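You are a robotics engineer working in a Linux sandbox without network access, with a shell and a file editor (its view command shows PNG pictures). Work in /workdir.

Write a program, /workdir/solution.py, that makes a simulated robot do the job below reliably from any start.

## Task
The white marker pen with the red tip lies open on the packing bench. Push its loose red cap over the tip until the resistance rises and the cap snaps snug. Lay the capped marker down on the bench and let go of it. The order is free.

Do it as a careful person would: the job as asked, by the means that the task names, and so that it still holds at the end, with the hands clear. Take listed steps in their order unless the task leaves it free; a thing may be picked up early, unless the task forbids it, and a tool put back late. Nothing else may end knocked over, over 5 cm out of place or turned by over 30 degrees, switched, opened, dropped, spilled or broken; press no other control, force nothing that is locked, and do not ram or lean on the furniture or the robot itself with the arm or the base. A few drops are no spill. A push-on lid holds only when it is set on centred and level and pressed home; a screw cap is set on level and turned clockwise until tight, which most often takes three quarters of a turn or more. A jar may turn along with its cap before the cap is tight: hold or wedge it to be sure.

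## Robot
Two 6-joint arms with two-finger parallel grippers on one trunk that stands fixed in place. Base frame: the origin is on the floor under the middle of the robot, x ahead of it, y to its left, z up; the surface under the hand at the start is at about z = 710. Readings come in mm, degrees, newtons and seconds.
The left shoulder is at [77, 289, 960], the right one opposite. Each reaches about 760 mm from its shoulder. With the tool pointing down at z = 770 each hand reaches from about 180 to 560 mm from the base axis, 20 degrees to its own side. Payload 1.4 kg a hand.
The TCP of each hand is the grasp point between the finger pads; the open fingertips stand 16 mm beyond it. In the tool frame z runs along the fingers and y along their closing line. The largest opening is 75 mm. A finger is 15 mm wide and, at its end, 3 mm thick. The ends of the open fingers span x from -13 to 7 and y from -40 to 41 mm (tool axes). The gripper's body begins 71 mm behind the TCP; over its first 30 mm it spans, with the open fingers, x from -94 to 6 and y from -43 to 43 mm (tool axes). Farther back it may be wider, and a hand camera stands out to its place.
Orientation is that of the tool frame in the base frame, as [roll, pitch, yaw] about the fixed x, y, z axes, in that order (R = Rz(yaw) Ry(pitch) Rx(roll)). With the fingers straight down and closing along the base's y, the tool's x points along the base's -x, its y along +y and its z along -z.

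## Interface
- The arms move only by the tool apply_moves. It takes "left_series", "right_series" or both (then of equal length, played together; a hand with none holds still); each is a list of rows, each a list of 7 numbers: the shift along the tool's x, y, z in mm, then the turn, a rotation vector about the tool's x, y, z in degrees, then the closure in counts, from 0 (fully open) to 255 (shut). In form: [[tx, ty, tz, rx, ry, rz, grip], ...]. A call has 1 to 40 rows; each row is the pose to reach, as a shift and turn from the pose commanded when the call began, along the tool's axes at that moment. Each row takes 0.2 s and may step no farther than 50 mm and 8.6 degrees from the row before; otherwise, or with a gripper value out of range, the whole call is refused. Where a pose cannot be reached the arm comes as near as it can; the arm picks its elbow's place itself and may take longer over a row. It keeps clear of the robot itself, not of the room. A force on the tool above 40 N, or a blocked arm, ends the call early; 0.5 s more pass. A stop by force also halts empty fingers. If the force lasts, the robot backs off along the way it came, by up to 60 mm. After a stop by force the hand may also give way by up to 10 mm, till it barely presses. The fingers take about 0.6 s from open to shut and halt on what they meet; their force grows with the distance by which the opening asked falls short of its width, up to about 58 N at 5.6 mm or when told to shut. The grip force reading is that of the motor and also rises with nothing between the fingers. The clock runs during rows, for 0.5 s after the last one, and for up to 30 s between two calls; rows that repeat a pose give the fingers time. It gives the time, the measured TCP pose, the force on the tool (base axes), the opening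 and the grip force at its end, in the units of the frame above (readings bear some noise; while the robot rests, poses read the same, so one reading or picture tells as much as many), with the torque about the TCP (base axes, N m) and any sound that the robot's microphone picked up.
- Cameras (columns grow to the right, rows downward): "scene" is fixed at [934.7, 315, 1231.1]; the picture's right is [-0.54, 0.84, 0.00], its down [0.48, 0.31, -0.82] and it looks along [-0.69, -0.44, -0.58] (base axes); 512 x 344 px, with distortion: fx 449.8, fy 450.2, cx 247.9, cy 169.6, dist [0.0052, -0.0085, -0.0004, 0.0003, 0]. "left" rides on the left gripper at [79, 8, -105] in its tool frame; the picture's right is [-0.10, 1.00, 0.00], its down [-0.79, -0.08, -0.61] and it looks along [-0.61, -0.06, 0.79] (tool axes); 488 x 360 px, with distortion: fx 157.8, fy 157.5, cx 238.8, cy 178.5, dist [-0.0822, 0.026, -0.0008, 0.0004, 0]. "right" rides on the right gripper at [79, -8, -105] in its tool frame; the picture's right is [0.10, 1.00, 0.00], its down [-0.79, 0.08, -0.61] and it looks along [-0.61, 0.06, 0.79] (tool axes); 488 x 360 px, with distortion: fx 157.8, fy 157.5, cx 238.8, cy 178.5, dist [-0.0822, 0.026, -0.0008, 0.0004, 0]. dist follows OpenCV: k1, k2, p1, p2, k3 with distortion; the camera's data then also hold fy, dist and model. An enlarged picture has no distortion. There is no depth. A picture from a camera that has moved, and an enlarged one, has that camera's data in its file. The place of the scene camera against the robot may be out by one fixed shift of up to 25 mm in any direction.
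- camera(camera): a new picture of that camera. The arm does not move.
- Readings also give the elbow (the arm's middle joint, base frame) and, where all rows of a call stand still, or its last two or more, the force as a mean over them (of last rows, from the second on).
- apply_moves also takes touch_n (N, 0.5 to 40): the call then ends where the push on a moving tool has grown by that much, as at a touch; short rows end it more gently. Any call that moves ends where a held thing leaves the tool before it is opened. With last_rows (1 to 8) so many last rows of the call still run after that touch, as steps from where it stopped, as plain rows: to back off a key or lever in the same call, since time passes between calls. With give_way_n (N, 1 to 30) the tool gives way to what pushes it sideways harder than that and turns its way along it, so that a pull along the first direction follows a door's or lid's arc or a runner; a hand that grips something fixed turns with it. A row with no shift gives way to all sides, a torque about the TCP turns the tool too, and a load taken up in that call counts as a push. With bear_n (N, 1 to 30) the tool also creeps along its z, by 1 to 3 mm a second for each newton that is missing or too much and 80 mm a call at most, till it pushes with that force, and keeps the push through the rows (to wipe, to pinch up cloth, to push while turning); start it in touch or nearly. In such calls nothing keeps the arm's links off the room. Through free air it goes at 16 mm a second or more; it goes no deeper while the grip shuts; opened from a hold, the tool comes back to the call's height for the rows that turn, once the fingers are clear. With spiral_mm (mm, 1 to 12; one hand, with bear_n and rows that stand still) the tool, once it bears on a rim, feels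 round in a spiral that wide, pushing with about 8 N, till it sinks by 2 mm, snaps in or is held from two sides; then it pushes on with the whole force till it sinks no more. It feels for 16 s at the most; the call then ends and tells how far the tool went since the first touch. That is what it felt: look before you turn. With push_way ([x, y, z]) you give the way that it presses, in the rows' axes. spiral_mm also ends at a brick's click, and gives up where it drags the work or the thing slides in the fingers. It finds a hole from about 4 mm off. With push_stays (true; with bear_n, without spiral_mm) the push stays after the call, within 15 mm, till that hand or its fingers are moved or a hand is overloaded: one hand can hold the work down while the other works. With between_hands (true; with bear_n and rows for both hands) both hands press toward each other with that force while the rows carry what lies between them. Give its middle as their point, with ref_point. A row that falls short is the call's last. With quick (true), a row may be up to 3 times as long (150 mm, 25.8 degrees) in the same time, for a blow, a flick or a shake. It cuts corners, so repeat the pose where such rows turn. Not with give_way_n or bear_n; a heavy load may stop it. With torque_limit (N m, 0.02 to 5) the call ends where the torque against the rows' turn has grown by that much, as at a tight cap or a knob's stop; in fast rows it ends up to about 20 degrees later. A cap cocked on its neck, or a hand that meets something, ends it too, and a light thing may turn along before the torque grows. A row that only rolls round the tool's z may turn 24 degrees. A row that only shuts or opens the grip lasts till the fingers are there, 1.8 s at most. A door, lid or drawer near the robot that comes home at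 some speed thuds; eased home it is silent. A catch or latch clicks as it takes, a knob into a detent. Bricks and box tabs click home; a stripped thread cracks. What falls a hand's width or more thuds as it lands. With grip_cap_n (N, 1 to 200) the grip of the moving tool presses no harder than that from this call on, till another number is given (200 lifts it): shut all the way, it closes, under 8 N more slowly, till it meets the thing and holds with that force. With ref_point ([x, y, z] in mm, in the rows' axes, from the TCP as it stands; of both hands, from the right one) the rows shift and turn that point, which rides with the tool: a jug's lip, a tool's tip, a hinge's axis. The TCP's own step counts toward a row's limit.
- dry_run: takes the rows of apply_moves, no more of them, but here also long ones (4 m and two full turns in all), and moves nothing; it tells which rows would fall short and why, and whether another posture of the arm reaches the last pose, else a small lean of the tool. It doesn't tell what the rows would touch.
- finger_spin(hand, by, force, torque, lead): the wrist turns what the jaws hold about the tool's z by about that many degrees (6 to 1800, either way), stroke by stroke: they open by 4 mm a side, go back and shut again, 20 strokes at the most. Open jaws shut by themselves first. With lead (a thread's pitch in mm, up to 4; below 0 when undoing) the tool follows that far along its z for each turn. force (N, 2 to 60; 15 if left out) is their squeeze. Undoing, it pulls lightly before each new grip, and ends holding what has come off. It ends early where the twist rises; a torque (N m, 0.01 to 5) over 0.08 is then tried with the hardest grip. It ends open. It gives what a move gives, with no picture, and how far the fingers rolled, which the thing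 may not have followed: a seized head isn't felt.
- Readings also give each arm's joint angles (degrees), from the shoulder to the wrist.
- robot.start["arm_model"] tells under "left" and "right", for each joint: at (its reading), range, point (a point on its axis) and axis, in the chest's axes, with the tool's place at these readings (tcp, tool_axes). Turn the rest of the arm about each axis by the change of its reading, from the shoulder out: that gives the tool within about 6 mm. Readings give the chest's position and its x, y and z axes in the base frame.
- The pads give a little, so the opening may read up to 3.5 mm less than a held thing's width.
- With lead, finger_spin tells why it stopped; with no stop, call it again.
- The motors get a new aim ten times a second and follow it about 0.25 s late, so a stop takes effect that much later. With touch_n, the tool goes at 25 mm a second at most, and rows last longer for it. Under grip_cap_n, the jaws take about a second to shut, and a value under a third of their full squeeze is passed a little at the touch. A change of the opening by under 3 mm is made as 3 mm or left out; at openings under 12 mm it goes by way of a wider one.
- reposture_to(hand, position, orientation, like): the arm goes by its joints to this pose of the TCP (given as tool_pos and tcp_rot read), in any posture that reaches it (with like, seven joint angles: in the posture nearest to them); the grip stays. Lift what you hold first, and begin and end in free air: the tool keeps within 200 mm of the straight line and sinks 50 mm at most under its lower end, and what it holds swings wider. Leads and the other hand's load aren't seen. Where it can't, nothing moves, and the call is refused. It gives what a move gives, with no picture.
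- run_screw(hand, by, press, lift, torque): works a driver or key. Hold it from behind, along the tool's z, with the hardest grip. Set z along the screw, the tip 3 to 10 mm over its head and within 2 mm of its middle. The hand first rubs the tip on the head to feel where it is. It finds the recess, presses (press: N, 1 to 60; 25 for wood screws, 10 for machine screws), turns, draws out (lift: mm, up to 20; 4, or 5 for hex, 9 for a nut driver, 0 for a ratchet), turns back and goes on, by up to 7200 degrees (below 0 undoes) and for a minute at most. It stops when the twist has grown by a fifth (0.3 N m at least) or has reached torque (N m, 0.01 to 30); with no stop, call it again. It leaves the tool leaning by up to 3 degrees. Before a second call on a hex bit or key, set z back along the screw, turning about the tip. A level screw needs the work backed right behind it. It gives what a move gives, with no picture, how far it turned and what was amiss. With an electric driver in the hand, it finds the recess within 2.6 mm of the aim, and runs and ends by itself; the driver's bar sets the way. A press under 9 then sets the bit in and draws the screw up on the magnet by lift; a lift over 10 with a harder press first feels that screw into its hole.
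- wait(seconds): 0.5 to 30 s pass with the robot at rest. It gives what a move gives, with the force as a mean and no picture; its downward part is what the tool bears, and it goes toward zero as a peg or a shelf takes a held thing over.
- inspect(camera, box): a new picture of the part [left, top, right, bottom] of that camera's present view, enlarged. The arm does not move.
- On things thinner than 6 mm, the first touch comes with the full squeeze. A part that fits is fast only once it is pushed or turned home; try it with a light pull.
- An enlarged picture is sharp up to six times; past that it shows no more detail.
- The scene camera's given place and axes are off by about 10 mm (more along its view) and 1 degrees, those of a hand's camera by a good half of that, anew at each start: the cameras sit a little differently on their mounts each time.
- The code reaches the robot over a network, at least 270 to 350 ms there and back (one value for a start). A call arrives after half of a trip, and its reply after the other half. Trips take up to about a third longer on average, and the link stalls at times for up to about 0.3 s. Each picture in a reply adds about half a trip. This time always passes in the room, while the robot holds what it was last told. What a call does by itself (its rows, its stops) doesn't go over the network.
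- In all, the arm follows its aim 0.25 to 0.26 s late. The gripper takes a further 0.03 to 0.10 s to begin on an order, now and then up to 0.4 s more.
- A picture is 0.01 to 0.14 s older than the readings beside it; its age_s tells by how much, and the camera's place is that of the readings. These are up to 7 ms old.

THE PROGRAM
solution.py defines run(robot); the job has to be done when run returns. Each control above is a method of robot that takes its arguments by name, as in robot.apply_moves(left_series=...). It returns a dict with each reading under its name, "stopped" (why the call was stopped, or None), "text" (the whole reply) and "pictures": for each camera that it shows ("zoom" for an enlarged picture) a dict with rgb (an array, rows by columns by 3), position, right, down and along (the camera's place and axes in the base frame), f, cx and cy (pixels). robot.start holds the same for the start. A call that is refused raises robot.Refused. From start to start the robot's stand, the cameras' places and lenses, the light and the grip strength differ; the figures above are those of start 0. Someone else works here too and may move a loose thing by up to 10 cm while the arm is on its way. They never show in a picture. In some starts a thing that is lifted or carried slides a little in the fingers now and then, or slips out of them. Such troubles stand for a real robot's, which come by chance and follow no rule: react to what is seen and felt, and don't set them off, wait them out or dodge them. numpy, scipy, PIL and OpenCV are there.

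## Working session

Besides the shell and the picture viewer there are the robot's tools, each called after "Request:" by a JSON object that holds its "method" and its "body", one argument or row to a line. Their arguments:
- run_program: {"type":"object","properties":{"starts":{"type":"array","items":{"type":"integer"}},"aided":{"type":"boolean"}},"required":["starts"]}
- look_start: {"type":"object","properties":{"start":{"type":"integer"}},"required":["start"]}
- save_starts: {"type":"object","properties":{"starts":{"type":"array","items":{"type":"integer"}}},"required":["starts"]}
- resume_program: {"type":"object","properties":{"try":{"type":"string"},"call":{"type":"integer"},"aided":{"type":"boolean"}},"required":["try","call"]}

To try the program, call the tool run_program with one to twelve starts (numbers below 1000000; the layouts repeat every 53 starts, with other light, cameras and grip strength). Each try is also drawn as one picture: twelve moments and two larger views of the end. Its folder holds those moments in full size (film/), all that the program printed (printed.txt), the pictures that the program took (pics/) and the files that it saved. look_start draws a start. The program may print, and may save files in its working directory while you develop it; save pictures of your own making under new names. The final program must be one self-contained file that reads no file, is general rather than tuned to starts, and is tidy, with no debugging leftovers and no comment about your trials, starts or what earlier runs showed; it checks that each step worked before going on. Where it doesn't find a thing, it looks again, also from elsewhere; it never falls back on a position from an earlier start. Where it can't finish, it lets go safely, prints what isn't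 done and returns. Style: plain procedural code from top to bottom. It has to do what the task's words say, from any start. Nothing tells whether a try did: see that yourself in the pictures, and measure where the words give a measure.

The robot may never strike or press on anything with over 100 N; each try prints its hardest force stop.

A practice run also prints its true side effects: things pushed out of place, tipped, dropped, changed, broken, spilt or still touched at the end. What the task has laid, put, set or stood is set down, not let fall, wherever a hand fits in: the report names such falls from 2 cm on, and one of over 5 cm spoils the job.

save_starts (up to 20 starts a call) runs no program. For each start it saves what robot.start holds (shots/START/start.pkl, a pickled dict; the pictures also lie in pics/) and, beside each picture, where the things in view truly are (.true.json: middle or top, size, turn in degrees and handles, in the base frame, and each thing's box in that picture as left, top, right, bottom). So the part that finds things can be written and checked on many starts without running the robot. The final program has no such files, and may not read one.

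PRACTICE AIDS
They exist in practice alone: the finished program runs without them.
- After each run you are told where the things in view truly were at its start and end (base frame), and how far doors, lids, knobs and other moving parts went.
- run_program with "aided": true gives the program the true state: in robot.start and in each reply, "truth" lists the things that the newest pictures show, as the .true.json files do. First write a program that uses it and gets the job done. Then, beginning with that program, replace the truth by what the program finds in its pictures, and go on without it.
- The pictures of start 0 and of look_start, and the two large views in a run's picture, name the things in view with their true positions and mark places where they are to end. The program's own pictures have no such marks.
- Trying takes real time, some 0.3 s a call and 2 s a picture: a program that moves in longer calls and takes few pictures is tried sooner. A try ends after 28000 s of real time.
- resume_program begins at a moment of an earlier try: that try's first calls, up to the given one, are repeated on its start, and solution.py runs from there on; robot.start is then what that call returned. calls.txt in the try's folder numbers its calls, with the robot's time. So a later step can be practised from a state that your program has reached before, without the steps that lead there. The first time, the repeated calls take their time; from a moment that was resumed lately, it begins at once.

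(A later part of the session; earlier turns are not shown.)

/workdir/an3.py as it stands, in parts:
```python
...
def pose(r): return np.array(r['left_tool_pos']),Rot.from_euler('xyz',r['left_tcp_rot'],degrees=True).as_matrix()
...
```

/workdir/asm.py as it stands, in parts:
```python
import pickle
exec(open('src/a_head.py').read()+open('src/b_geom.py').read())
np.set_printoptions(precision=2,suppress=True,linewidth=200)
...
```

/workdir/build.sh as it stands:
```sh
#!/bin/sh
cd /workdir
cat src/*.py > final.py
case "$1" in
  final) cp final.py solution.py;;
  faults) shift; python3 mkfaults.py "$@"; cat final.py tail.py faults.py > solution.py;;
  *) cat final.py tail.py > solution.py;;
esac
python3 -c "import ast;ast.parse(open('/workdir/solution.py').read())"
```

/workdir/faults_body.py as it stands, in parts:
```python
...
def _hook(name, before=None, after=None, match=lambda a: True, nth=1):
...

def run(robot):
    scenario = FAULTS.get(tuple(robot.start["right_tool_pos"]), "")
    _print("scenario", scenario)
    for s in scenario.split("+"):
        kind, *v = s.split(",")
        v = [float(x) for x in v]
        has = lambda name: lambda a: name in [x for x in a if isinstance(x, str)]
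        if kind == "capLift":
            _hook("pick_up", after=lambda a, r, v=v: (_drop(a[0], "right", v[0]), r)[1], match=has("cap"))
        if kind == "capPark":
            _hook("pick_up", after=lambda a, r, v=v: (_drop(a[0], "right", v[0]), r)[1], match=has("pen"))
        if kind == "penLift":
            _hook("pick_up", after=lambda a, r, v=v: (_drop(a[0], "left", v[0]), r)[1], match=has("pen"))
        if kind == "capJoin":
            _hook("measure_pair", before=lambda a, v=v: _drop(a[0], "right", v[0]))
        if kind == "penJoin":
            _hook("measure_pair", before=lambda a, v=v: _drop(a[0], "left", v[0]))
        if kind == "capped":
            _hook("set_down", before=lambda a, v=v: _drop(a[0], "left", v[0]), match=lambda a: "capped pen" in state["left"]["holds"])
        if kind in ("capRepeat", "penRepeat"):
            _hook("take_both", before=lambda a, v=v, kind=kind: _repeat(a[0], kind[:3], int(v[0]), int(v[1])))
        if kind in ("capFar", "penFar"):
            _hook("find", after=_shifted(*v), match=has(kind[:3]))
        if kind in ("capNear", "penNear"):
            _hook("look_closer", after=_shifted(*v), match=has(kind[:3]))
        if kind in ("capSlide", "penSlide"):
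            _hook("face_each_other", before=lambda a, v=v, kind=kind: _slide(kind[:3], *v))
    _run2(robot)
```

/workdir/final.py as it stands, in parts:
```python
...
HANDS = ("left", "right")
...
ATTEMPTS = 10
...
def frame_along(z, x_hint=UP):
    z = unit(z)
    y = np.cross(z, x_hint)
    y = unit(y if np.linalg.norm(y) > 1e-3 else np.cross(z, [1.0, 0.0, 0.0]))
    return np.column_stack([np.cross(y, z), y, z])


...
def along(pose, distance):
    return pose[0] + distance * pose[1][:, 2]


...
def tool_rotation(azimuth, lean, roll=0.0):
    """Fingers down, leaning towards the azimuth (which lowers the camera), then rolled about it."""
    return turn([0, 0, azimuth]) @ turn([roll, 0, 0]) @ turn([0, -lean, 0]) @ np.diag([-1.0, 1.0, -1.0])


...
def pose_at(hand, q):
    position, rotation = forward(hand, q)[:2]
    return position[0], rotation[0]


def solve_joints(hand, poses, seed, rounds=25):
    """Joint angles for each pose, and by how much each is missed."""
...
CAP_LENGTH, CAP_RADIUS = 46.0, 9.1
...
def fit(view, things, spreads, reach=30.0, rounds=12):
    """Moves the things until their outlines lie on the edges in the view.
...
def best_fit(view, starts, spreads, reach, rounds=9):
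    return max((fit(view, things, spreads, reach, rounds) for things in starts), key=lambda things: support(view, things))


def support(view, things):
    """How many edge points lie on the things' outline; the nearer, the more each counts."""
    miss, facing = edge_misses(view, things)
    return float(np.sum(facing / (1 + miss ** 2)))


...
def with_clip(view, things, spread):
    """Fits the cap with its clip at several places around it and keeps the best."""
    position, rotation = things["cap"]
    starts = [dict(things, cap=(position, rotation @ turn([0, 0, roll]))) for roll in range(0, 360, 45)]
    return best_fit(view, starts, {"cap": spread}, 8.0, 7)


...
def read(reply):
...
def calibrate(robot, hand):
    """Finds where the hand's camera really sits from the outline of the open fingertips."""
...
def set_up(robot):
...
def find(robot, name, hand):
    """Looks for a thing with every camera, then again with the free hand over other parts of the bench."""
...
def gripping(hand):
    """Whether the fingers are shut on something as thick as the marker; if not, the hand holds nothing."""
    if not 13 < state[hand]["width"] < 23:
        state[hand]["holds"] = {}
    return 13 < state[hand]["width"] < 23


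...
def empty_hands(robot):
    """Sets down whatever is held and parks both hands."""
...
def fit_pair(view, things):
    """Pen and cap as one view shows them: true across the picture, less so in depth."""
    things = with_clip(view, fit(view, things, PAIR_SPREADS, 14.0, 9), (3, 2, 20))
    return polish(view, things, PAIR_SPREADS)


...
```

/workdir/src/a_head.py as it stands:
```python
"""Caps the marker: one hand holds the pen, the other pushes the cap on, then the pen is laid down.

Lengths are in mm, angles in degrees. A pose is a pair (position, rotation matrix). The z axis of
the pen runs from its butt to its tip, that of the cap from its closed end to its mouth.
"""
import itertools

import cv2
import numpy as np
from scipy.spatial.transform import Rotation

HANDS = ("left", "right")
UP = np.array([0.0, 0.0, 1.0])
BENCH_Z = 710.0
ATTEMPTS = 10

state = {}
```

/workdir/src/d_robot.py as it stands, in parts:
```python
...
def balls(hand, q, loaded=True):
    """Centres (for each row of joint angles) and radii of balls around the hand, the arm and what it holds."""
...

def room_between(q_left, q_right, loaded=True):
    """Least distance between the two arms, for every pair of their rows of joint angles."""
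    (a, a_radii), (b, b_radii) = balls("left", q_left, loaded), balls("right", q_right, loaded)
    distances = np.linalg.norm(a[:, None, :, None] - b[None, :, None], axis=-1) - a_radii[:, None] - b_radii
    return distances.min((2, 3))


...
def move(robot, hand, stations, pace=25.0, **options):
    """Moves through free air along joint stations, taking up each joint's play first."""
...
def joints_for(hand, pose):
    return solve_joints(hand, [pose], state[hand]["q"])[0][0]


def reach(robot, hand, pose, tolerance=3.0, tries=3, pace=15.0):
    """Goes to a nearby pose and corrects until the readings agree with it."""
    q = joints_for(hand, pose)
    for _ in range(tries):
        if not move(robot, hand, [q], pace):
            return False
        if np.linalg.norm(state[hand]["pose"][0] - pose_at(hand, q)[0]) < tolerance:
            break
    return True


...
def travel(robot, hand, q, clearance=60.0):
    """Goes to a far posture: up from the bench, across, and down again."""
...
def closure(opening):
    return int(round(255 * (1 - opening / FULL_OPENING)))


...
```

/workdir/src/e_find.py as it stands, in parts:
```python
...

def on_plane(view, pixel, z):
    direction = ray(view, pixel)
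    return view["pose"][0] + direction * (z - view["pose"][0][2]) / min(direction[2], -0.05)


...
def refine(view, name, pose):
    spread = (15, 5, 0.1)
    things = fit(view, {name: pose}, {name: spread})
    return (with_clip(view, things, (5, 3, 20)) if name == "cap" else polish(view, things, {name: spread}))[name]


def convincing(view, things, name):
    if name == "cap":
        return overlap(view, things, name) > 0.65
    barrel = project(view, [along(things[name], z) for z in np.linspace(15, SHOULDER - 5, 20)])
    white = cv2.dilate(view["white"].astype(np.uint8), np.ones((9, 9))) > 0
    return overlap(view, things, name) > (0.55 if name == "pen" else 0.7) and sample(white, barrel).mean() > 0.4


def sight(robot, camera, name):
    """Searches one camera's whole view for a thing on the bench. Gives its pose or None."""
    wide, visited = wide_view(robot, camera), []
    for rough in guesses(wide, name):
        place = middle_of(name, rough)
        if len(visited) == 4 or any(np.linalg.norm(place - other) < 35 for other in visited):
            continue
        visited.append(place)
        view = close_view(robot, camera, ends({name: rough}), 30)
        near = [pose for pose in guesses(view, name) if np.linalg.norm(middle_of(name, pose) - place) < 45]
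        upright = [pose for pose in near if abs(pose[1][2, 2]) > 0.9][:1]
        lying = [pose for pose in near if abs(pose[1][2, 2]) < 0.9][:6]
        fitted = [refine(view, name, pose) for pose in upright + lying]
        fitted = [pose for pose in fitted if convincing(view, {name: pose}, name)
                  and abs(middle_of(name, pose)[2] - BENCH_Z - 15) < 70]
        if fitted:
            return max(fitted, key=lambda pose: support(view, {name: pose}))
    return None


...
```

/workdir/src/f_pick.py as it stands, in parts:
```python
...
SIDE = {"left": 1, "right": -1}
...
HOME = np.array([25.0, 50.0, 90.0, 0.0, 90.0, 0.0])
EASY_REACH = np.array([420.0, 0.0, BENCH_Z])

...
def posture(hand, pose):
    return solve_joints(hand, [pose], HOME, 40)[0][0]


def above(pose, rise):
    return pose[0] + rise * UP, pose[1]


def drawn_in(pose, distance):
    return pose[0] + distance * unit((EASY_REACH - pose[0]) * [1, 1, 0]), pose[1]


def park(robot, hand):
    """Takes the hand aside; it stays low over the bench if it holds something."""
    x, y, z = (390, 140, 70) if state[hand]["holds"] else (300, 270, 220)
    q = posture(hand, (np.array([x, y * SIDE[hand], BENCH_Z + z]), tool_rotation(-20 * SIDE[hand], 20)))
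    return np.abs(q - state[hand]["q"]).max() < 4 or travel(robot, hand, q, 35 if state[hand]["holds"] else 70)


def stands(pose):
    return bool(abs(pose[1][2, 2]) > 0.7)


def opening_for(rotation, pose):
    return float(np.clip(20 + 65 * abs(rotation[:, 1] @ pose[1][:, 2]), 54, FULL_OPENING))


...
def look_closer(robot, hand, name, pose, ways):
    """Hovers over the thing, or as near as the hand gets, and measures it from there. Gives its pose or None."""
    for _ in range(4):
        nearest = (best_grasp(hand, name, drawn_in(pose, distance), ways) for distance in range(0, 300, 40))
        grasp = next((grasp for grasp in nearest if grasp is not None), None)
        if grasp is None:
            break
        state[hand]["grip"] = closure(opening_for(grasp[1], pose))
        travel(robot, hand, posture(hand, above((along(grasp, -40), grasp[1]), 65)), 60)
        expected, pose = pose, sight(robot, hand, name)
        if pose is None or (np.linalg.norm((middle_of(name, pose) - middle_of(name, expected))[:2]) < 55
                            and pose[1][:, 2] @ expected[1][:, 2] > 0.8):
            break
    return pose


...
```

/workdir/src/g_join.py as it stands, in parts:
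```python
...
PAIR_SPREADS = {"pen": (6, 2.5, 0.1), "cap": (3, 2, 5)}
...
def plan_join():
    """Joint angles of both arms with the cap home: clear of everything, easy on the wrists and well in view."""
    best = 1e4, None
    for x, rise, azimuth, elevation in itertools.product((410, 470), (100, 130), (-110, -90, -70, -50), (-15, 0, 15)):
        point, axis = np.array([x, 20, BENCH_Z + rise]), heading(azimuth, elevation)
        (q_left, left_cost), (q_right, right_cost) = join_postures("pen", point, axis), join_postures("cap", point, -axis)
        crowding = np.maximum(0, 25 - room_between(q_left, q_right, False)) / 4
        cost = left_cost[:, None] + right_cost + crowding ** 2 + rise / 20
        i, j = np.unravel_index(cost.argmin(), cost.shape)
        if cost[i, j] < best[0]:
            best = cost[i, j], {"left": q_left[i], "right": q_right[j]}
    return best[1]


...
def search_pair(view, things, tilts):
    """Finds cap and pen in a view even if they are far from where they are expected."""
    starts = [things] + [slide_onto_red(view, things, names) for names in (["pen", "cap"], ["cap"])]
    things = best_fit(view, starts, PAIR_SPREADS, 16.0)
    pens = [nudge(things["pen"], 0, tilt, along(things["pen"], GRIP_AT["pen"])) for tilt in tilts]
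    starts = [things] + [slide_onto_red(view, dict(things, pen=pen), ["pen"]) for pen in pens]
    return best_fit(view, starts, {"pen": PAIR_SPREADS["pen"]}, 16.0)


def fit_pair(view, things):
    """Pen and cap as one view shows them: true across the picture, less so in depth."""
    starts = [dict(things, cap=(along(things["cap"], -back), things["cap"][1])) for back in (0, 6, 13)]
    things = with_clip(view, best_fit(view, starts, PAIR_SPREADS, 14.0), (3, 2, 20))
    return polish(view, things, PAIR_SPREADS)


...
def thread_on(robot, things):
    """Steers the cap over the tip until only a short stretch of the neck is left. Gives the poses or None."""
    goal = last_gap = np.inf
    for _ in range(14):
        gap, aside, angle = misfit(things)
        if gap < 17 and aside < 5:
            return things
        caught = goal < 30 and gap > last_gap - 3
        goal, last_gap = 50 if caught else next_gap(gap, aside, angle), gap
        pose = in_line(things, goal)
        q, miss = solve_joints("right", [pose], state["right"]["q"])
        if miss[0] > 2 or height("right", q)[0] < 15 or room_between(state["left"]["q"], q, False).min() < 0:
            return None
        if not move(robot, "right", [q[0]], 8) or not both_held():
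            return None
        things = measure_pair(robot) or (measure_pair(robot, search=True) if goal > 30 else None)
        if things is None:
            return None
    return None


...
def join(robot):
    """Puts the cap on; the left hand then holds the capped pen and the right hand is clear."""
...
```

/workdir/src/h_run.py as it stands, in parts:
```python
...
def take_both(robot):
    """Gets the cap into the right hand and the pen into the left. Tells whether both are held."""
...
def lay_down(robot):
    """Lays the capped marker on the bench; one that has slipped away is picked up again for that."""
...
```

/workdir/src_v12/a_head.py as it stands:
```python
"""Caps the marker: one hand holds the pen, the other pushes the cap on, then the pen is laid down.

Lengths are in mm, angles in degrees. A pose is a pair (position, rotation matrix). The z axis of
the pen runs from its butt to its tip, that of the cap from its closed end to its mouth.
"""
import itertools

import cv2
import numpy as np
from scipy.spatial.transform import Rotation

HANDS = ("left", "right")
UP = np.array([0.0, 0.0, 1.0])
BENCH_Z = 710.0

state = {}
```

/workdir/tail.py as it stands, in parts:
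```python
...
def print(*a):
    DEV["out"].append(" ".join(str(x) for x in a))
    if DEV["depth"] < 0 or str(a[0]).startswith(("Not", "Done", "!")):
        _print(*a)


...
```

```bash
cd /workdir && python3 - <<'E'
s=open('/workdir/src/g_join.py').read()
s=s.replace('''    starts = [dict(things, cap=(along(things["cap"], -back), things["cap"][1])) for back in (0, 6, 13)]
    things = with_clip(view, best_fit(view, starts, PAIR_SPREADS, 14.0), (3, 2, 20))
''','''    things = with_clip(view, fit(view, things, PAIR_SPREADS, 14.0, 9), (3, 2, 20))
''')
s=s.replace('''    things = best_fit(view, starts, PAIR_SPREADS, 16.0)
    pens =''','''    things = best_fit(view, starts, PAIR_SPREADS, 16.0)
    starts = [dict(things, cap=(along(things["cap"], -back), things["cap"][1])) for back in (0, 7, 14)]
    things = best_fit(view, starts, {"cap": PAIR_SPREADS["cap"]}, 16.0)
    pens =''')
open('/workdir/src/g_join.py','w').write(s)
E
export OMP_NUM_THREADS=1 OPENBLAS_NUM_THREADS=1; time python3 evj.py
```

```text
012_10 49+0 37+1 19+1 10+2 C1/1
012_11 51+0 37+1 39+1 39+1 39+1 22+3 38-1 30+2 32+2 31+0 51-0 39+1 23+3 42-1 24+3 17+3 C1/0
012_12 50+0 37+1 20+2 9+2 C1/0
012_13 51-2 39-1 18+2 12+1 C1/-0
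012_14 51-1 41-0 32-0 33-1 37+0 22-0 15+2 8+1 6+2 3+3 51-0 44+1 43-1 40+0 41-1 40-1 40+1 45-1 38-1 34+0 30+0 30-0 35-0 22-0 6+2 4+2 C1/0
012_16 49+0 37+0 19+2 8+2 C1/0
012_5 51-0 36+0 19+1 11+1 C1/-0
012_9 47+0 38+0 20+2 11+2 C1/0
013_17 (67,14,6) (51,2,0) (39,0,0) (13,1,1) C1
013_18 (75,4,7) (50,1,0) (37,2,0) (16,1,0) (4,1,3) C1
013_19 (71,24,6) (51,2,1) (37,2,1) (13,0,2) C1
013_22 (85,18,6) (50,5,0) (37,3,0) (23,2,1) (6,0,1) C1
013_23 (75,15,8) (56,5,0) (46,2,1) (20,1,0) (12,0,0) C1
013_38 (86,5,1) (46,3,0) (36,1,0) (15,0,0) C1
014_20 77+1 51+1 39+1 16+2 C1/0
014_21 None 71+2 50+1 37+0 12+1 C1/0
014_24 None 82+8 67+7 54+6 46+5 47+2 38+1 30+0 28+9 47+1 38+2 12+2 C1/-0
014_25 82+2 47+1 37+0 14+1 C1/-1
014_26 80+4 46+1 36+1 13+3 C1/0
014_27 77+2 49+0 36+0 13+1 C1/0
015_1 76+4 48+2 37+1 20+2 11+2 C1/-0
015_24 96-29* 80-28* 67-13 59-9 62-6 42-3 30-3 31-4 49-0 36-0 81+8 56+5 43+4 20+3 12+2 C1/0 0-2 C1/-1 -1-2 C1/-0 0-2 70-11 59-8 48-5 26-4 C1/-0
015_28 88+5 50+2 36+2 15+2 C1/1
015_29 71+3 48+1 36+0 17+2 4+2 C1/-0
015_3 86-12* 62+1 49+2 46+2 38+2 11+1 C1/0
n 121 mean 1.60 p90 3.0 max 8.7
real	3m20.267s
user	6m26.388s
sys	0m1.114s
```

```bash
cd /workdir && python3 - <<'E'
import re
def sub(f,a,b):
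    s=open('/workdir/src/'+f).read()
    assert s.count(a)==1,(f,a,s.count(a))
    open('/workdir/src/'+f,'w').write(s.replace(a,b))
sub('a_head.py','HANDS = ("left", "right")\n','HANDS = ("left", "right")\nOTHER = {"left": "right", "right": "left"}\n')
sub('d_robot.py','''def room_between(q_left, q_right, loaded=True):
    """Least distance between the two arms, for every pair of their rows of joint angles."""
    (a, a_radii), (b, b_radii) = balls("left", q_left, loaded), balls("right", q_right, loaded)
''','''def room_between(hand, q, other_q, loaded=True):
    """Least distance between this arm and the other, for every pair of their rows of joint angles."""
    (a, a_radii), (b, b_radii) = balls(hand, q, loaded), balls(OTHER[hand], other_q, loaded)
''')
sub('g_join.py','room_between(q_left, q_right, False)','room_between("left", q_left, q_right, False)')
sub('g_join.py','room_between(state["left"]["q"], q, False).min() < 0','room_between("right", q, state["left"]["q"], False) < 0')
sub('d_robot.py','''    """Goes to a nearby pose and corrects until the readings agree with it."""
    q = joints_for(hand, pose)
    for _ in range(tries):
        if not move(robot, hand, [q], pace):
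            return False
        if np.linalg.norm(state[hand]["pose"][0] - pose_at(hand, q)[0]) < tolerance:
            break
    return True
''','''    """Goes to a nearby pose and corrects until the readings agree with it. Tells whether it got near."""
    q = joints_for(hand, pose)
    for _ in range(tries):
        if not move(robot, hand, [q], pace):
            return False
        miss = np.linalg.norm(state[hand]["pose"][0] - pose_at(hand, q)[0])
        if miss < tolerance:
            break
    return miss < tolerance + 15
''')
sub('f_pick.py','''def park(robot, hand):
    """Takes the hand aside; it stays low over the bench if it holds something."""
    x, y, z = (390, 140, 70) if state[hand]["holds"] else (300, 270, 220)
    q = posture(hand, (np.array([x, y * SIDE[hand], BENCH_Z + z]), tool_rotation(-20 * SIDE[hand], 20)))
    return np.abs(q - state[hand]["q"]).max() < 4 or travel(robot, hand, q, 35 if state[hand]["holds"] else 70)
''','''def park(robot, hand, other_q=None):
    """Takes the hand aside. With a load it stays low over the bench, unless the other arm needs that room."""
    rotation = tool_rotation(-20 * SIDE[hand], 20)
    low, high = (posture(hand, (np.array([x, y * SIDE[hand], BENCH_Z + z]), rotation))
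                 for x, y, z in ((390, 140, 70), (300, 270, 220)))
    other_q = state[OTHER[hand]]["q"] if other_q is None else other_q
    q, clearance = (low, 35) if state[hand]["holds"] and room_between(hand, low, other_q).min() > 15 else (high, 70)
    return np.abs(q - state[hand]["q"]).max() < 4 or travel(robot, hand, q, clearance)
''')
sub('f_pick.py','''        state[hand]["grip"] = closure(opening_for(grasp[1], pose))
        travel(robot, hand, posture(hand, above((along(grasp, -40), grasp[1]), 65)), 60)
''','''        hover = above((along(grasp, -40), grasp[1]), 65)
        postures = solve_joints(hand, [drawn_in(hover, distance) for distance in range(0, 150, 15)], HOME, 40)[0]
        q = postures[np.argmax(postures[:, 2] > LEAST_ELBOW_BEND)]
        park(robot, OTHER[hand], np.array([q, posture(hand, grasp)]))
        state[hand]["grip"] = closure(opening_for(grasp[1], pose))
        travel(robot, hand, q)
''')
sub('f_pick.py','''EASY_REACH =''','''LEAST_ELBOW_BEND = 36.0
EASY_REACH =''')
sub('e_find.py','''        if fitted:
            return max(fitted, key=lambda pose: support(view, {name: pose}))
''','''        if fitted:
            best = max(fitted, key=lambda pose: support(view, {name: pose}))
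            return either_way(view, best) if name == "cap" and not stands(best) else best
''')
sub('e_find.py','''def convincing(''','''def either_way(view, cap):
    """Tells a lying cap's mouth from its closed end by fitting it both ways round."""
    flipped = along(cap, CAP_LENGTH), frame_along(-cap[1][:, 2], cap[1][:, 0])
    poses = [cap] + [refine(view, "cap", pose) for pose in (cap, flipped)]
    return max(poses, key=lambda pose: support(view, {"cap": pose}))


def convincing(''')
sub('f_pick.py','''def stands(pose):
    return bool(abs(pose[1][2, 2]) > 0.7)


''','')
sub('e_find.py','''def on_plane(''','''def stands(pose):
    return bool(abs(pose[1][2, 2]) > 0.7)


def on_plane(''')
sub('e_find.py','''        upright = [pose for pose in near if abs(pose[1][2, 2]) > 0.9][:1]
        lying = [pose for pose in near if abs(pose[1][2, 2]) < 0.9][:6]
''','''        upright = [pose for pose in near if stands(pose)][:1]
        lying = [pose for pose in near if not stands(pose)][:6]
''')
E
cat > evflip.py <<'E'
import sys
exec(open('/workdir/dev.py').read())
for d in sys.argv[1:]:
    L=pickle.load(open('runs/'+d+'/log.pkl','rb'))
    sights=set(int(l.split('[')[1].split()[0]) for l in open('runs/'+d+'/trace.txt') if ' sight ' in l and ' cap ->' in l)
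    out=[]
    for n,cam,v,th in L['draw']:
        if n in sights and th and list(th)==['cap'] and not stands(th['cap']):
            c=th['cap']; fl=along(c,CAP_LENGTH),frame_along(-c[1][:,2],c[1][:,0])
            a=[support(v,{'cap':p}) for p in (c,refine(v,'cap',c),refine(v,'cap',fl))]
            out.append('%d%s az%.0f %.0f/%.0f'%(n,cam[0],np.degrees(np.arctan2(c[1][1,2],c[1][0,2])),max(a[:2]),a[2]))
    print(d,' | '.join(out))
E
export OMP_NUM_THREADS=1 OPENBLAS_NUM_THREADS=1; python3 evflip.py 015_start28 014_start20 014_start21 & python3 evflip.py 015_start29 014_start26; wait
```

```text
015_start29 25s az155 145/125 | 28r az158 192/162 | 43s az24 161/132 | 46r az25 169/135 | 60s az164 176/148 | 63r az165 182/151 | 77s az-169 149/137 | 80r az-167 185/160 | 94s az-104 185/178 | 97r az-107 177/157 | 111s az-135 130/108 | 114r az-134 144/136 | 130s az-15 169/150 | 133r az-13 157/140 | 153r az173 54/53 | 156r az-17 155/139 | 160r az-18 180/167 | 167r az173 56/57 | 170r az-18 161/125 | 173r az-18 171/140 | 192s az-19 185/142 | 195r az-18 190/164
014_start26 33s az-15 132/110 | 36r az-8 164/146
015_start28 24s az61 168/152 | 27r az65 185/173 | 40s az-168 84/75 | 43r az22 170/148 | 46r az23 171/149 | 59s az-8 168/137 | 62r az-6 182/154 | 78s az-33 157/145 | 81r az-27 160/139 | 95s az179 174/149 | 98r az-179 167/140 | 111s az-161 161/148 | 114r az-159 166/153 | 128s az111 128/116 | 131r az112 161/144 | 146s az5 176/159 | 149r az-173 154/146 | 152r az7 155/135 | 155r az-173 153/151 | 158r az7 133/126 | 161s az5 177/160 | 164r az7 155/117 | 179s az5 179/155 | 182r az6 194/161
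014_start20 23s az50 109/83 | 26r az45 181/156
014_start21 51s az-82 158/149 | 54r az-82 179/153
```

```bash
cd /workdir && python3 - <<'E'
def sub(f,a,b):
    s=open('/workdir/src/'+f).read()
    assert s.count(a)==1,(f,a,s.count(a))
    open('/workdir/src/'+f,'w').write(s.replace(a,b))
sub('e_find.py','''            best = max(fitted, key=lambda pose: support(view, {name: pose}))
            return either_way(view, best) if name == "cap" and not stands(best) else best
''','''            return max(fitted, key=lambda pose: support(view, {name: pose}))
''')
s=open('/workdir/src/e_find.py').read()
s=s[:s.index('def either_way')]+s[s.index('def convincing'):]
open('/workdir/src/e_find.py','w').write(s)
s=open('/workdir/src/h_run.py').read()
s=s[:s.index('def run(robot)')]+'''def run(robot):
    set_up(robot)
    for hand in HANDS:
        if not calibrate(robot, hand):
            park(robot, hand)
            calibrate(robot, hand)
    capped, failed_joins = False, 0
    for _ in range(ATTEMPTS):
        try:
            if not capped and take_both(robot):
                capped = join(robot)
                failed_joins += not capped
                if not capped and failed_joins % 2 == 0:
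                    empty_hands(robot)   # the next attempt starts from fresh grips
            if capped and lay_down(robot) and find(robot, "capped pen", "left") is not None:
                print("Done: the marker is capped and lies on the bench.")
                return
            if capped and not gripping("left") and sight(robot, "scene", "capped pen") is None:
                capped = sight(robot, "scene", "pen") is None
        except robot.Refused as refusal:
            print("A move was refused:", refusal)
    empty_hands(robot)
    print("Not done:", "the capped marker isn't seen on the bench." if capped else "the cap isn't on the marker.")
'''
open('/workdir/src/h_run.py','w').write(s)
f=open('/workdir/faults_body.py').read()
f=f.replace('''        if kind in ("capFar"''','''        if kind == "joinFails":
            for nth in range(1, int(v[0]) + 1):
                _hook("thread_on", after=lambda a, r: None, nth=nth)
        if kind in ("capFar"''')
open('/workdir/faults_body.py','w').write(f)
E
./build.sh faults 1=none 3=none 24=none 6=none 36=joinFails,2 30=penRepeat,6,3
```

```text
(no output)
```

Request:
{"method": "run_program", "body": {
  "starts": [1,3,24,6,36,30],
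  "aided": true
}}

```text
start 1: the program ran to its end; ended at 141 s after 67 calls; force stops 0; side effects: none; picture: runs/016_start1/film.png
truly, at the start (base frame, mm): marker pen middle [601.0, 40.0, 719.0], turned 180.0 degrees; packing bench top [840.0, -55.0, 710.0], turned 180.0 degrees; marker cap middle [440.0, 79.0, 733.0], turned 180.0 degrees; paper strip middle [383.0, -265.0, 711.0], its own corners [[388.0, -246.0, 710.0], [373.0, -283.0, 710.0], [378.0, -285.0, 710.0], [393.0, -248.0, 710.0]], 100% lying open; small carton middle [403.0, -374.0, 755.0], turned -180.0 degrees; fragile label middle [265.0, -351.0, 713.0], turned -169.0 degrees; sheet end middle [309.0, -372.0, 712.0], turned to 0.0 degrees (shut -120.0, open 120.0); sheet end middle [306.0, -382.0, 712.0], turned to 0.0 degrees (shut -120.0, open 120.0); label sheet middle [226.0, -389.0, 712.0], turned -169.0 degrees; fragile label middle [175.0, -369.0, 713.0], turned -169.0 degrees; label sheet middle [221.0, -388.0, 712.0], turned -176.0 degrees; small carton middle [522.0, -370.0, 755.0], turned 179.0 degrees; fragile label middle [268.0, -414.0, 712.0], turned -176.0 degrees; sheet end middle [309.0, -422.0, 711.0], turned to 0.0 degrees (shut -120.0, open 120.0); sheet end middle [319.0, -426.0, 710.0], turned to -0.0 degrees (shut -120.0, open 120.0); label sheet middle [224.0, -419.0, 711.0], turned -2.0 degrees
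truly, at the end (base frame, mm): marker pen middle [591.0, 37.0, 719.0], turned 9.0 degrees; packing bench top [840.0, -55.0, 710.0], turned 180.0 degrees; small carton middle [403.0, -374.0, 755.0], turned -180.0 degrees; paper strip middle [383.0, -265.0, 711.0], its own corners [[388.0, -246.0, 710.0], [373.0, -283.0, 710.0], [378.0, -285.0, 710.0], [393.0, -248.0, 710.0]], 100% lying open; fragile label middle [265.0, -351.0, 713.0], turned -169.0 degrees; sheet end middle [309.0, -372.0, 712.0], turned to 0.0 degrees (shut -120.0, open 120.0); sheet end middle [306.0, -382.0, 712.0], turned to 0.0 degrees (shut -120.0, open 120.0); label sheet middle [226.0, -389.0, 712.0], turned -169.0 degrees; label sheet middle [221.0, -388.0, 712.0], turned -176.0 degrees; fragile label middle [268.0, -414.0, 712.0], turned -176.0 degrees; sheet end middle [309.0, -422.0, 711.0], turned to 0.0 degrees (shut -120.0, open 120.0); sheet end middle [319.0, -426.0, 710.0], turned to -0.0 degrees (shut -120.0, open 120.0); fragile label middle [175.0, -369.0, 713.0], turned -169.0 degrees; fragile label middle [279.0, -454.0, 711.0], turned -1.0 degrees; small carton middle [522.0, -370.0, 755.0], turned 179.0 degrees; sheet end middle [143.0, -406.0, 712.0], turned to 0.0 degrees (shut -120.0, open 120.0)
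truly, parts that move: sheet end turns from -120 (shut) to 120 (open) degrees: 0 at the start, 0 to 0 on the way, 0 at the end; sheet end turns from -120 (shut) to 120 (open) degrees: 0 at the start, 0 to 0 on the way, 0 at the end; sheet end turns from -120 (shut) to 120 (open) degrees: 0 at the start, 0 to 0 on the way, 0 at the end; sheet end turns from -120 (shut) to 120 (open) degrees: -0 at the start, -0 to -0 on the way, -0 at the end; packing carton right flap turns from -90 (shut) to 60 (open) degrees: 5 at the start, 5 to 5 on the way, 5 at the end; sheet end turns from -120 (shut) to 120 (open) degrees: 0 at the start, 0 to 0 on the way, 0 at the end; packing carton front flap turns from -90 (shut) to 60 (open) degrees: 6 at the start, 6 to 6 on the way, 6 at the end; sheet end turns from -120 (shut) to 120 (open) degrees: 0 at the start, 0 to 0 on the way, 0 at the end
scenario none
Done: the marker is capped and lies on the bench.
calls 67 t 139.8 real 115
steps: pick_up/cap:held pick_up/pen:held push_home:True join:True set_down:True measures 5

start 3: the program ran to its end; ended at 167 s after 76 calls; force stops 0; side effects: none; picture: runs/016_start3/film.png
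truly, at the start (base frame, mm): marker pen middle [651.0, -10.0, 719.0], turned 180.0 degrees; packing bench top [890.0, -105.0, 710.0], turned 180.0 degrees; marker cap middle [490.0, 29.0, 733.0], turned 180.0 degrees; paper strip middle [433.0, -315.0, 711.0], its own corners [[438.0, -296.0, 710.0], [423.0, -333.0, 710.0], [428.0, -335.0, 710.0], [443.0, -298.0, 710.0]], 100% lying open; fragile label middle [315.0, -401.0, 713.0], turned -169.0 degrees; sheet end middle [359.0, -422.0, 712.0], turned to 0.0 degrees (shut -120.0, open 120.0); small carton middle [453.0, -424.0, 755.0], turned -180.0 degrees; fragile label middle [225.0, -419.0, 713.0], turned -169.0 degrees; label sheet middle [276.0, -439.0, 712.0], turned -169.0 degrees; label sheet middle [271.0, -438.0, 712.0], turned -176.0 degrees; fragile label middle [318.0, -464.0, 712.0], turned -176.0 degrees; sheet end middle [186.0, -444.0, 712.0], turned to 0.0 degrees (shut -120.0, open 120.0); label sheet middle [274.0, -469.0, 711.0], turned -2.0 degrees; sheet end middle [193.0, -456.0, 712.0], turned to 0.0 degrees (shut -120.0, open 120.0); label sheet middle [284.0, -474.0, 710.0], turned -1.0 degrees; sheet end middle [359.0, -472.0, 711.0], turned to 0.0 degrees (shut -120.0, open 120.0)
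truly, at the end (base frame, mm): marker pen middle [652.0, -7.0, 719.0], turned -151.0 degrees; packing bench top [890.0, -105.0, 710.0], turned 180.0 degrees; fragile label middle [315.0, -401.0, 713.0], turned -169.0 degrees; paper strip middle [433.0, -315.0, 711.0], its own corners [[438.0, -296.0, 710.0], [423.0, -333.0, 710.0], [428.0, -335.0, 710.0], [443.0, -298.0, 710.0]], 100% lying open; sheet end middle [359.0, -422.0, 712.0], turned to 0.0 degrees (shut -120.0, open 120.0); fragile label middle [225.0, -419.0, 713.0], turned -169.0 degrees; label sheet middle [276.0, -439.0, 712.0], turned -169.0 degrees; label sheet middle [271.0, -438.0, 712.0], turned -176.0 degrees; sheet end middle [356.0, -432.0, 712.0], turned to 0.0 degrees (shut -120.0, open 120.0); small carton middle [453.0, -424.0, 755.0], turned -180.0 degrees; fragile label middle [318.0, -464.0, 712.0], turned -176.0 degrees; label sheet middle [274.0, -469.0, 711.0], turned -2.0 degrees; label sheet middle [284.0, -474.0, 710.0], turned -1.0 degrees; sheet end middle [359.0, -472.0, 711.0], turned to 0.0 degrees (shut -120.0, open 120.0); sheet end middle [369.0, -476.0, 710.0], turned to -0.0 degrees (shut -120.0, open 120.0); fragile label middle [318.0, -500.0, 711.0], turned -2.0 degrees
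truly, parts that move: sheet end turns from -120 (shut) to 120 (open) degrees: 0 at the start, 0 to 0 on the way, 0 at the end; sheet end turns from -120 (shut) to 120 (open) degrees: 0 at the start, 0 to 0 on the way, 0 at the end; sheet end turns from -120 (shut) to 120 (open) degrees: 0 at the start, 0 to 0 on the way, 0 at the end; sheet end turns from -120 (shut) to 120 (open) degrees: 0 at the start, 0 to 0 on the way, 0 at the end; sheet end turns from -120 (shut) to 120 (open) degrees: -0 at the start, -0 to -0 on the way, -0 at the end; sheet end turns from -120 (shut) to 120 (open) degrees: 0 at the start, 0 to 0 on the way, 0 at the end; packing carton right flap turns from -90 (shut) to 60 (open) degrees: 5 at the start, 5 to 5 on the way, 5 at the end; packing carton front flap turns from -90 (shut) to 60 (open) degrees: 6 at the start, 6 to 6 on the way, 6 at the end
scenario none
Done: the marker is capped and lies on the bench.
calls 76 t 166.0 real 169
steps: pick_up/cap:held pick_up/pen:held push_home:True join:True set_down:True measures 8

start 24: the program ran to its end; ended at 149 s after 68 calls; force stops 0; side effects: none; picture: runs/016_start24/film.png
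truly, at the start (base frame, mm): marker pen middle [651.0, -10.0, 719.0], turned 180.0 degrees; marker cap middle [490.0, 29.0, 733.0], turned 180.0 degrees; paper strip middle [433.0, -315.0, 711.0], its own corners [[438.0, -296.0, 710.0], [423.0, -333.0, 710.0], [428.0, -335.0, 710.0], [443.0, -298.0, 710.0]], 100% lying open; fragile label middle [315.0, -401.0, 713.0], turned -169.0 degrees; small carton middle [453.0, -424.0, 755.0], turned -180.0 degrees; sheet end middle [359.0, -422.0, 712.0], turned to 0.0 degrees (shut -120.0, open 120.0); fragile label middle [225.0, -419.0, 713.0], turned -169.0 degrees; sheet end middle [356.0, -432.0, 712.0], turned to 0.0 degrees (shut -120.0, open 120.0); label sheet middle [276.0, -439.0, 712.0], turned -169.0 degrees; label sheet middle [271.0, -438.0, 712.0], turned -176.0 degrees; fragile label middle [318.0, -464.0, 712.0], turned -176.0 degrees; sheet end middle [186.0, -444.0, 712.0], turned to 0.0 degrees (shut -120.0, open 120.0); label sheet middle [274.0, -469.0, 711.0], turned -2.0 degrees
truly, at the end (base frame, mm): marker pen middle [652.0, -7.0, 719.0], turned 30.0 degrees; packing bench top [890.0, -105.0, 710.0], turned 180.0 degrees; fragile label middle [315.0, -401.0, 713.0], turned -169.0 degrees; paper strip middle [433.0, -315.0, 711.0], its own corners [[438.0, -296.0, 710.0], [423.0, -333.0, 710.0], [428.0, -335.0, 710.0], [443.0, -298.0, 710.0]], 100% lying open; sheet end middle [359.0, -422.0, 712.0], turned to 0.0 degrees (shut -120.0, open 120.0); fragile label middle [225.0, -419.0, 713.0], turned -169.0 degrees; label sheet middle [276.0, -439.0, 712.0], turned -169.0 degrees; label sheet middle [271.0, -438.0, 712.0], turned -176.0 degrees; sheet end middle [356.0, -432.0, 712.0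], turned to 0.0 degrees (shut -120.0, open 120.0); small carton middle [453.0, -424.0, 755.0], turned -180.0 degrees; fragile label middle [318.0, -464.0, 712.0], turned -176.0 degrees; label sheet middle [284.0, -474.0, 710.0], turned -1.0 degrees; sheet end middle [186.0, -444.0, 712.0], turned to 0.0 degrees (shut -120.0, open 120.0); sheet end middle [359.0, -472.0, 711.0], turned to 0.0 degrees (shut -120.0, open 120.0); sheet end middle [369.0, -476.0, 710.0], turned to -0.0 degrees (shut -120.0, open 120.0); fragile label middle [318.0, -500.0, 711.0], turned -2.0 degrees
truly, parts that move: sheet end turns from -120 (shut) to 120 (open) degrees: 0 at the start, 0 to 0 on the way, 0 at the end; sheet end turns from -120 (shut) to 120 (open) degrees: 0 at the start, 0 to 0 on the way, 0 at the end; sheet end turns from -120 (shut) to 120 (open) degrees: 0 at the start, 0 to 0 on the way, 0 at the end; sheet end turns from -120 (shut) to 120 (open) degrees: 0 at the start, 0 to 0 on the way, 0 at the end; sheet end turns from -120 (shut) to 120 (open) degrees: 0 at the start, 0 to 0 on the way, 0 at the end; sheet end turns from -120 (shut) to 120 (open) degrees: -0 at the start, -0 to -0 on the way, -0 at the end; packing carton right flap turns from -90 (shut) to 60 (open) degrees: 5 at the start, 5 to 5 on the way, 5 at the end; packing carton front flap turns from -90 (shut) to 60 (open) degrees: 6 at the start, 6 to 6 on the way, 6 at the end
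scenario none
Done: the marker is capped and lies on the bench.
calls 68 t 147.6 real 131
steps: pick_up/cap:held pick_up/pen:held push_home:True join:True set_down:True measures 5

start 6: the program ran to its end; ended at 162 s after 76 calls; force stops 0; side effects: none; picture: runs/016_start6/film.png
truly, at the start (base frame, mm): marker pen middle [651.0, -10.0, 719.0], turned 180.0 degrees; packing bench top [890.0, -105.0, 710.0], turned 180.0 degrees; paper strip middle [433.0, -315.0, 711.0], its own corners [[438.0, -296.0, 710.0], [423.0, -333.0, 710.0], [428.0, -335.0, 710.0], [443.0, -298.0, 710.0]], 100% lying open; marker cap middle [490.0, 29.0, 733.0], turned 180.0 degrees; fragile label middle [315.0, -401.0, 713.0], turned -169.0 degrees; small carton middle [453.0, -424.0, 755.0], turned -180.0 degrees; sheet end middle [359.0, -422.0, 712.0], turned to 0.0 degrees (shut -120.0, open 120.0); sheet end middle [356.0, -432.0, 712.0], turned to 0.0 degrees (shut -120.0, open 120.0); label sheet middle [276.0, -439.0, 712.0], turned -169.0 degrees; fragile label middle [225.0, -419.0, 713.0], turned -169.0 degrees; label sheet middle [271.0, -438.0, 712.0], turned -176.0 degrees; small carton middle [572.0, -420.0, 755.0], turned 179.0 degrees; fragile label middle [318.0, -464.0, 712.0], turned -176.0 degrees; sheet end middle [359.0, -472.0, 711.0], turned to 0.0 degrees (shut -120.0, open 120.0); sheet end middle [369.0, -476.0, 710.0], turned to -0.0 degrees (shut -120.0, open 120.0); label sheet middle [274.0, -469.0, 711.0], turned -2.0 degrees
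truly, at the end (base frame, mm): marker pen middle [658.0, -10.0, 719.0], turned -155.0 degrees; packing bench top [890.0, -105.0, 710.0], turned 180.0 degrees; fragile label middle [315.0, -401.0, 713.0], turned -169.0 degrees; paper strip middle [433.0, -315.0, 711.0], its own corners [[438.0, -296.0, 710.0], [423.0, -333.0, 710.0], [428.0, -335.0, 710.0], [443.0, -298.0, 710.0]], 100% lying open; sheet end middle [359.0, -422.0, 712.0], turned to 0.0 degrees (shut -120.0, open 120.0); fragile label middle [225.0, -419.0, 713.0], turned -169.0 degrees; label sheet middle [276.0, -439.0, 712.0], turned -169.0 degrees; marker cap middle [680.0, -58.0, 719.0], turned -155.0 degrees; label sheet middle [271.0, -438.0, 712.0], turned -176.0 degrees; sheet end middle [356.0, -432.0, 712.0], turned to 0.0 degrees (shut -120.0, open 120.0); small carton middle [453.0, -424.0, 755.0], turned -180.0 degrees; fragile label middle [318.0, -464.0, 712.0], turned -176.0 degrees; label sheet middle [274.0, -469.0, 711.0], turned -2.0 degrees; label sheet middle [284.0, -474.0, 710.0], turned -1.0 degrees; sheet end middle [186.0, -444.0, 712.0], turned to 0.0 degrees (shut -120.0, open 120.0); sheet end middle [359.0, -472.0, 711.0], turned to 0.0 degrees (shut -120.0, open 120.0)
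truly, parts that move: sheet end turns from -120 (shut) to 120 (open) degrees: 0 at the start, 0 to 0 on the way, 0 at the end; sheet end turns from -120 (shut) to 120 (open) degrees: 0 at the start, 0 to 0 on the way, 0 at the end; sheet end turns from -120 (shut) to 120 (open) degrees: 0 at the start, 0 to 0 on the way, 0 at the end; sheet end turns from -120 (shut) to 120 (open) degrees: -0 at the start, -0 to -0 on the way, -0 at the end; sheet end turns from -120 (shut) to 120 (open) degrees: 0 at the start, 0 to 0 on the way, 0 at the end; sheet end turns from -120 (shut) to 120 (open) degrees: 0 at the start, 0 to 0 on the way, 0 at the end; packing carton right flap turns from -90 (shut) to 60 (open) degrees: 5 at the start, 5 to 5 on the way, 5 at the end; packing carton front flap turns from -90 (shut) to 60 (open) degrees: 6 at the start, 6 to 6 on the way, 6 at the end
scenario none
Done: the marker is capped and lies on the bench.
calls 76 t 160.7 real 144
steps: pick_up/cap:held pick_up/pen:held push_home:True join:True set_down:True measures 4

start 36: the program ran to its end; ended at 323 s after 138 calls; force stops 0; side effects: none; picture: runs/016_start36/film.png
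truly, at the start (base frame, mm): marker pen middle [601.0, -10.0, 719.0], turned 180.0 degrees; packing bench top [840.0, -105.0, 710.0], turned 180.0 degrees; marker cap middle [440.0, 29.0, 733.0], turned 180.0 degrees; paper strip middle [383.0, -315.0, 711.0], its own corners [[388.0, -296.0, 710.0], [373.0, -333.0, 710.0], [378.0, -335.0, 710.0], [393.0, -298.0, 710.0]], 100% lying open; small carton middle [403.0, -424.0, 755.0], turned -180.0 degrees; fragile label middle [265.0, -401.0, 713.0], turned -169.0 degrees; sheet end middle [309.0, -422.0, 712.0], turned to 0.0 degrees (shut -120.0, open 120.0); sheet end middle [306.0, -432.0, 712.0], turned to 0.0 degrees (shut -120.0, open 120.0); fragile label middle [175.0, -419.0, 713.0], turned -169.0 degrees; label sheet middle [226.0, -439.0, 712.0], turned -169.0 degrees; label sheet middle [221.0, -438.0, 712.0], turned -176.0 degrees; small carton middle [522.0, -420.0, 755.0], turned 179.0 degrees; fragile label middle [268.0, -464.0, 712.0], turned -176.0 degrees
truly, at the end (base frame, mm): marker pen middle [600.0, -12.0, 719.0], turned 25.0 degrees; packing bench top [840.0, -105.0, 710.0], turned 180.0 degrees; paper strip middle [383.0, -315.0, 711.0], its own corners [[388.0, -296.0, 710.0], [373.0, -333.0, 710.0], [378.0, -335.0, 710.0], [393.0, -298.0, 710.0]], 100% lying open; small carton middle [403.0, -424.0, 755.0], turned -180.0 degrees; fragile label middle [265.0, -401.0, 713.0], turned -169.0 degrees; sheet end middle [309.0, -422.0, 712.0], turned to 0.0 degrees (shut -120.0, open 120.0); sheet end middle [306.0, -432.0, 712.0], turned to 0.0 degrees (shut -120.0, open 120.0); label sheet middle [226.0, -439.0, 712.0], turned -169.0 degrees; label sheet middle [221.0, -438.0,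 712.0], turned -176.0 degrees; fragile label middle [175.0, -419.0, 713.0], turned -169.0 degrees; fragile label middle [268.0, -464.0, 712.0], turned -176.0 degrees; sheet end middle [309.0, -472.0, 711.0], turned to 0.0 degrees (shut -120.0, open 120.0); sheet end middle [319.0, -476.0, 710.0], turned to -0.0 degrees (shut -120.0, open 120.0); fragile label middle [268.0, -500.0, 711.0], turned -2.0 degrees; small carton middle [522.0, -420.0, 755.0], turned 179.0 degrees; fragile label middle [279.0, -504.0, 711.0], turned -1.0 degrees
truly, parts that move: sheet end turns from -120 (shut) to 120 (open) degrees: 0 at the start, 0 to 0 on the way, 0 at the end; sheet end turns from -120 (shut) to 120 (open) degrees: 0 at the start, 0 to 0 on the way, 0 at the end; sheet end turns from -120 (shut) to 120 (open) degrees: 0 at the start, 0 to 0 on the way, 0 at the end; sheet end turns from -120 (shut) to 120 (open) degrees: -0 at the start, -0 to -0 on the way, -0 at the end; sheet end turns from -120 (shut) to 120 (open) degrees: 0 at the start, 0 to 0 on the way, 0 at the end; sheet end turns from -120 (shut) to 120 (open) degrees: 0 at the start, 0 to 0 on the way, 0 at the end; packing carton right flap turns from -90 (shut) to 60 (open) degrees: 5 at the start, 5 to 5 on the way, 5 at the end; packing carton front flap turns from -90 (shut) to 60 (open) degrees: 6 at the start, 6 to 6 on the way, 6 at the end
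scenario joinFails,2
Done: the marker is capped and lies on the bench.
calls 138 t 321.5 real 328
steps: pick_up/cap:held pick_up/pen:held join:False join:False set_down:True set_down:True pick_up/cap:held pick_up/pen:held push_home:True join:True set_down:True measures 13

start 30: the program ran to its end; ended at 523 s after 232 calls; force stops 0; side effects: none; picture: runs/016_start30/film.png
truly, at the start (base frame, mm): marker pen middle [601.0, -10.0, 719.0], turned 180.0 degrees; packing bench top [840.0, -105.0, 710.0], turned 180.0 degrees; marker cap middle [440.0, 29.0, 733.0], turned 180.0 degrees; paper strip middle [383.0, -315.0, 711.0], its own corners [[388.0, -296.0, 710.0], [373.0, -333.0, 710.0], [378.0, -335.0, 710.0], [393.0, -298.0, 710.0]], 100% lying open; fragile label middle [265.0, -401.0, 713.0], turned -169.0 degrees; small carton middle [403.0, -424.0, 755.0], turned -180.0 degrees; sheet end middle [309.0, -422.0, 712.0], turned to 0.0 degrees (shut -120.0, open 120.0); sheet end middle [306.0, -432.0, 712.0], turned to 0.0 degrees (shut -120.0, open 120.0); fragile label middle [175.0, -419.0, 713.0], turned -169.0 degrees; label sheet middle [226.0, -439.0, 712.0], turned -169.0 degrees; label sheet middle [221.0, -438.0, 712.0], turned -176.0 degrees; small carton middle [522.0, -420.0, 755.0], turned 179.0 degrees; fragile label middle [268.0, -464.0, 712.0], turned -176.0 degrees; sheet end middle [309.0, -472.0, 711.0], turned to 0.0 degrees (shut -120.0, open 120.0); sheet end middle [319.0, -476.0, 710.0], turned to -0.0 degrees (shut -120.0, open 120.0); label sheet middle [224.0, -469.0, 711.0], turned -2.0 degrees
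truly, at the end (base frame, mm): marker pen middle [424.0, -110.0, 719.0], turned -64.0 degrees; packing bench top [840.0, -105.0, 710.0], turned 180.0 degrees; paper strip middle [383.0, -315.0, 711.0], its own corners [[388.0, -296.0, 710.0], [373.0, -333.0, 710.0], [378.0, -335.0, 710.0], [393.0, -298.0, 710.0]], 100% lying open; small carton middle [403.0, -424.0, 755.0], turned -180.0 degrees; fragile label middle [265.0, -401.0, 713.0], turned -169.0 degrees; sheet end middle [309.0, -422.0, 712.0], turned to 0.0 degrees (shut -120.0, open 120.0); sheet end middle [306.0, -432.0, 712.0], turned to 0.0 degrees (shut -120.0, open 120.0); label sheet middle [226.0, -439.0, 712.0], turned -169.0 degrees; label sheet middle [221.0, -438.0, 712.0], turned -176.0 degrees; fragile label middle [175.0, -419.0, 713.0], turned -169.0 degrees; fragile label middle [268.0, -464.0, 712.0], turned -176.0 degrees; sheet end middle [309.0, -472.0, 711.0], turned to 0.0 degrees (shut -120.0, open 120.0); sheet end middle [319.0, -476.0, 710.0], turned to -0.0 degrees (shut -120.0, open 120.0); label sheet middle [224.0, -469.0, 711.0], turned -2.0 degrees; label sheet middle [234.0, -474.0, 710.0], turned -1.0 degrees; fragile label middle [268.0, -500.0, 711.0], turned -2.0 degrees
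truly, parts that move: sheet end turns from -120 (shut) to 120 (open) degrees: 0 at the start, 0 to 0 on the way, 0 at the end; sheet end turns from -120 (shut) to 120 (open) degrees: 0 at the start, 0 to 0 on the way, 0 at the end; sheet end turns from -120 (shut) to 120 (open) degrees: 0 at the start, 0 to 0 on the way, 0 at the end; sheet end turns from -120 (shut) to 120 (open) degrees: -0 at the start, -0 to -0 on the way, -0 at the end; sheet end turns from -120 (shut) to 120 (open) degrees: 0 at the start, 0 to 0 on the way, 0 at the end; sheet end turns from -120 (shut) to 120 (open) degrees: 0 at the start, 0 to 0 on the way, 0 at the end; sheet end turns from -120 (shut) to 120 (open) degrees: 0 at the start, 0 to 0 on the way, 0 at the end; packing carton right flap turns from -90 (shut) to 60 (open) degrees: 5 at the start, 5 to 5 on the way, 5 at the end
scenario penRepeat,6,3
! FAULT drop left from [383.6 -59.5 803.3] call 21
! FAULT drop left from [440.2 -74.7 801.4] call 38
! FAULT drop left from [431.9  -7.6 805.9] call 55
! FAULT drop left from [470.  -41.8 770.5] call 73
! FAULT drop left from [483.9  -1.9 792.2] call 92
! FAULT drop left from [420.  -83.4 786.7] call 111
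Done: the marker is capped and lies on the bench.
calls 232 t 521.6 real 434
steps: pick_up/pen:held pick_up/pen:held pick_up/pen:held pick_up/pen:held pick_up/pen:held pick_up/pen:held pick_up/cap:held pick_up/pen:missed pick_up/pen:missed pick_up/pen:missed pick_up/pen:missed pick_up/pen:missed pick_up/pen:missed pick_up/pen:held push_home:True join:True set_down:True measures 4
```

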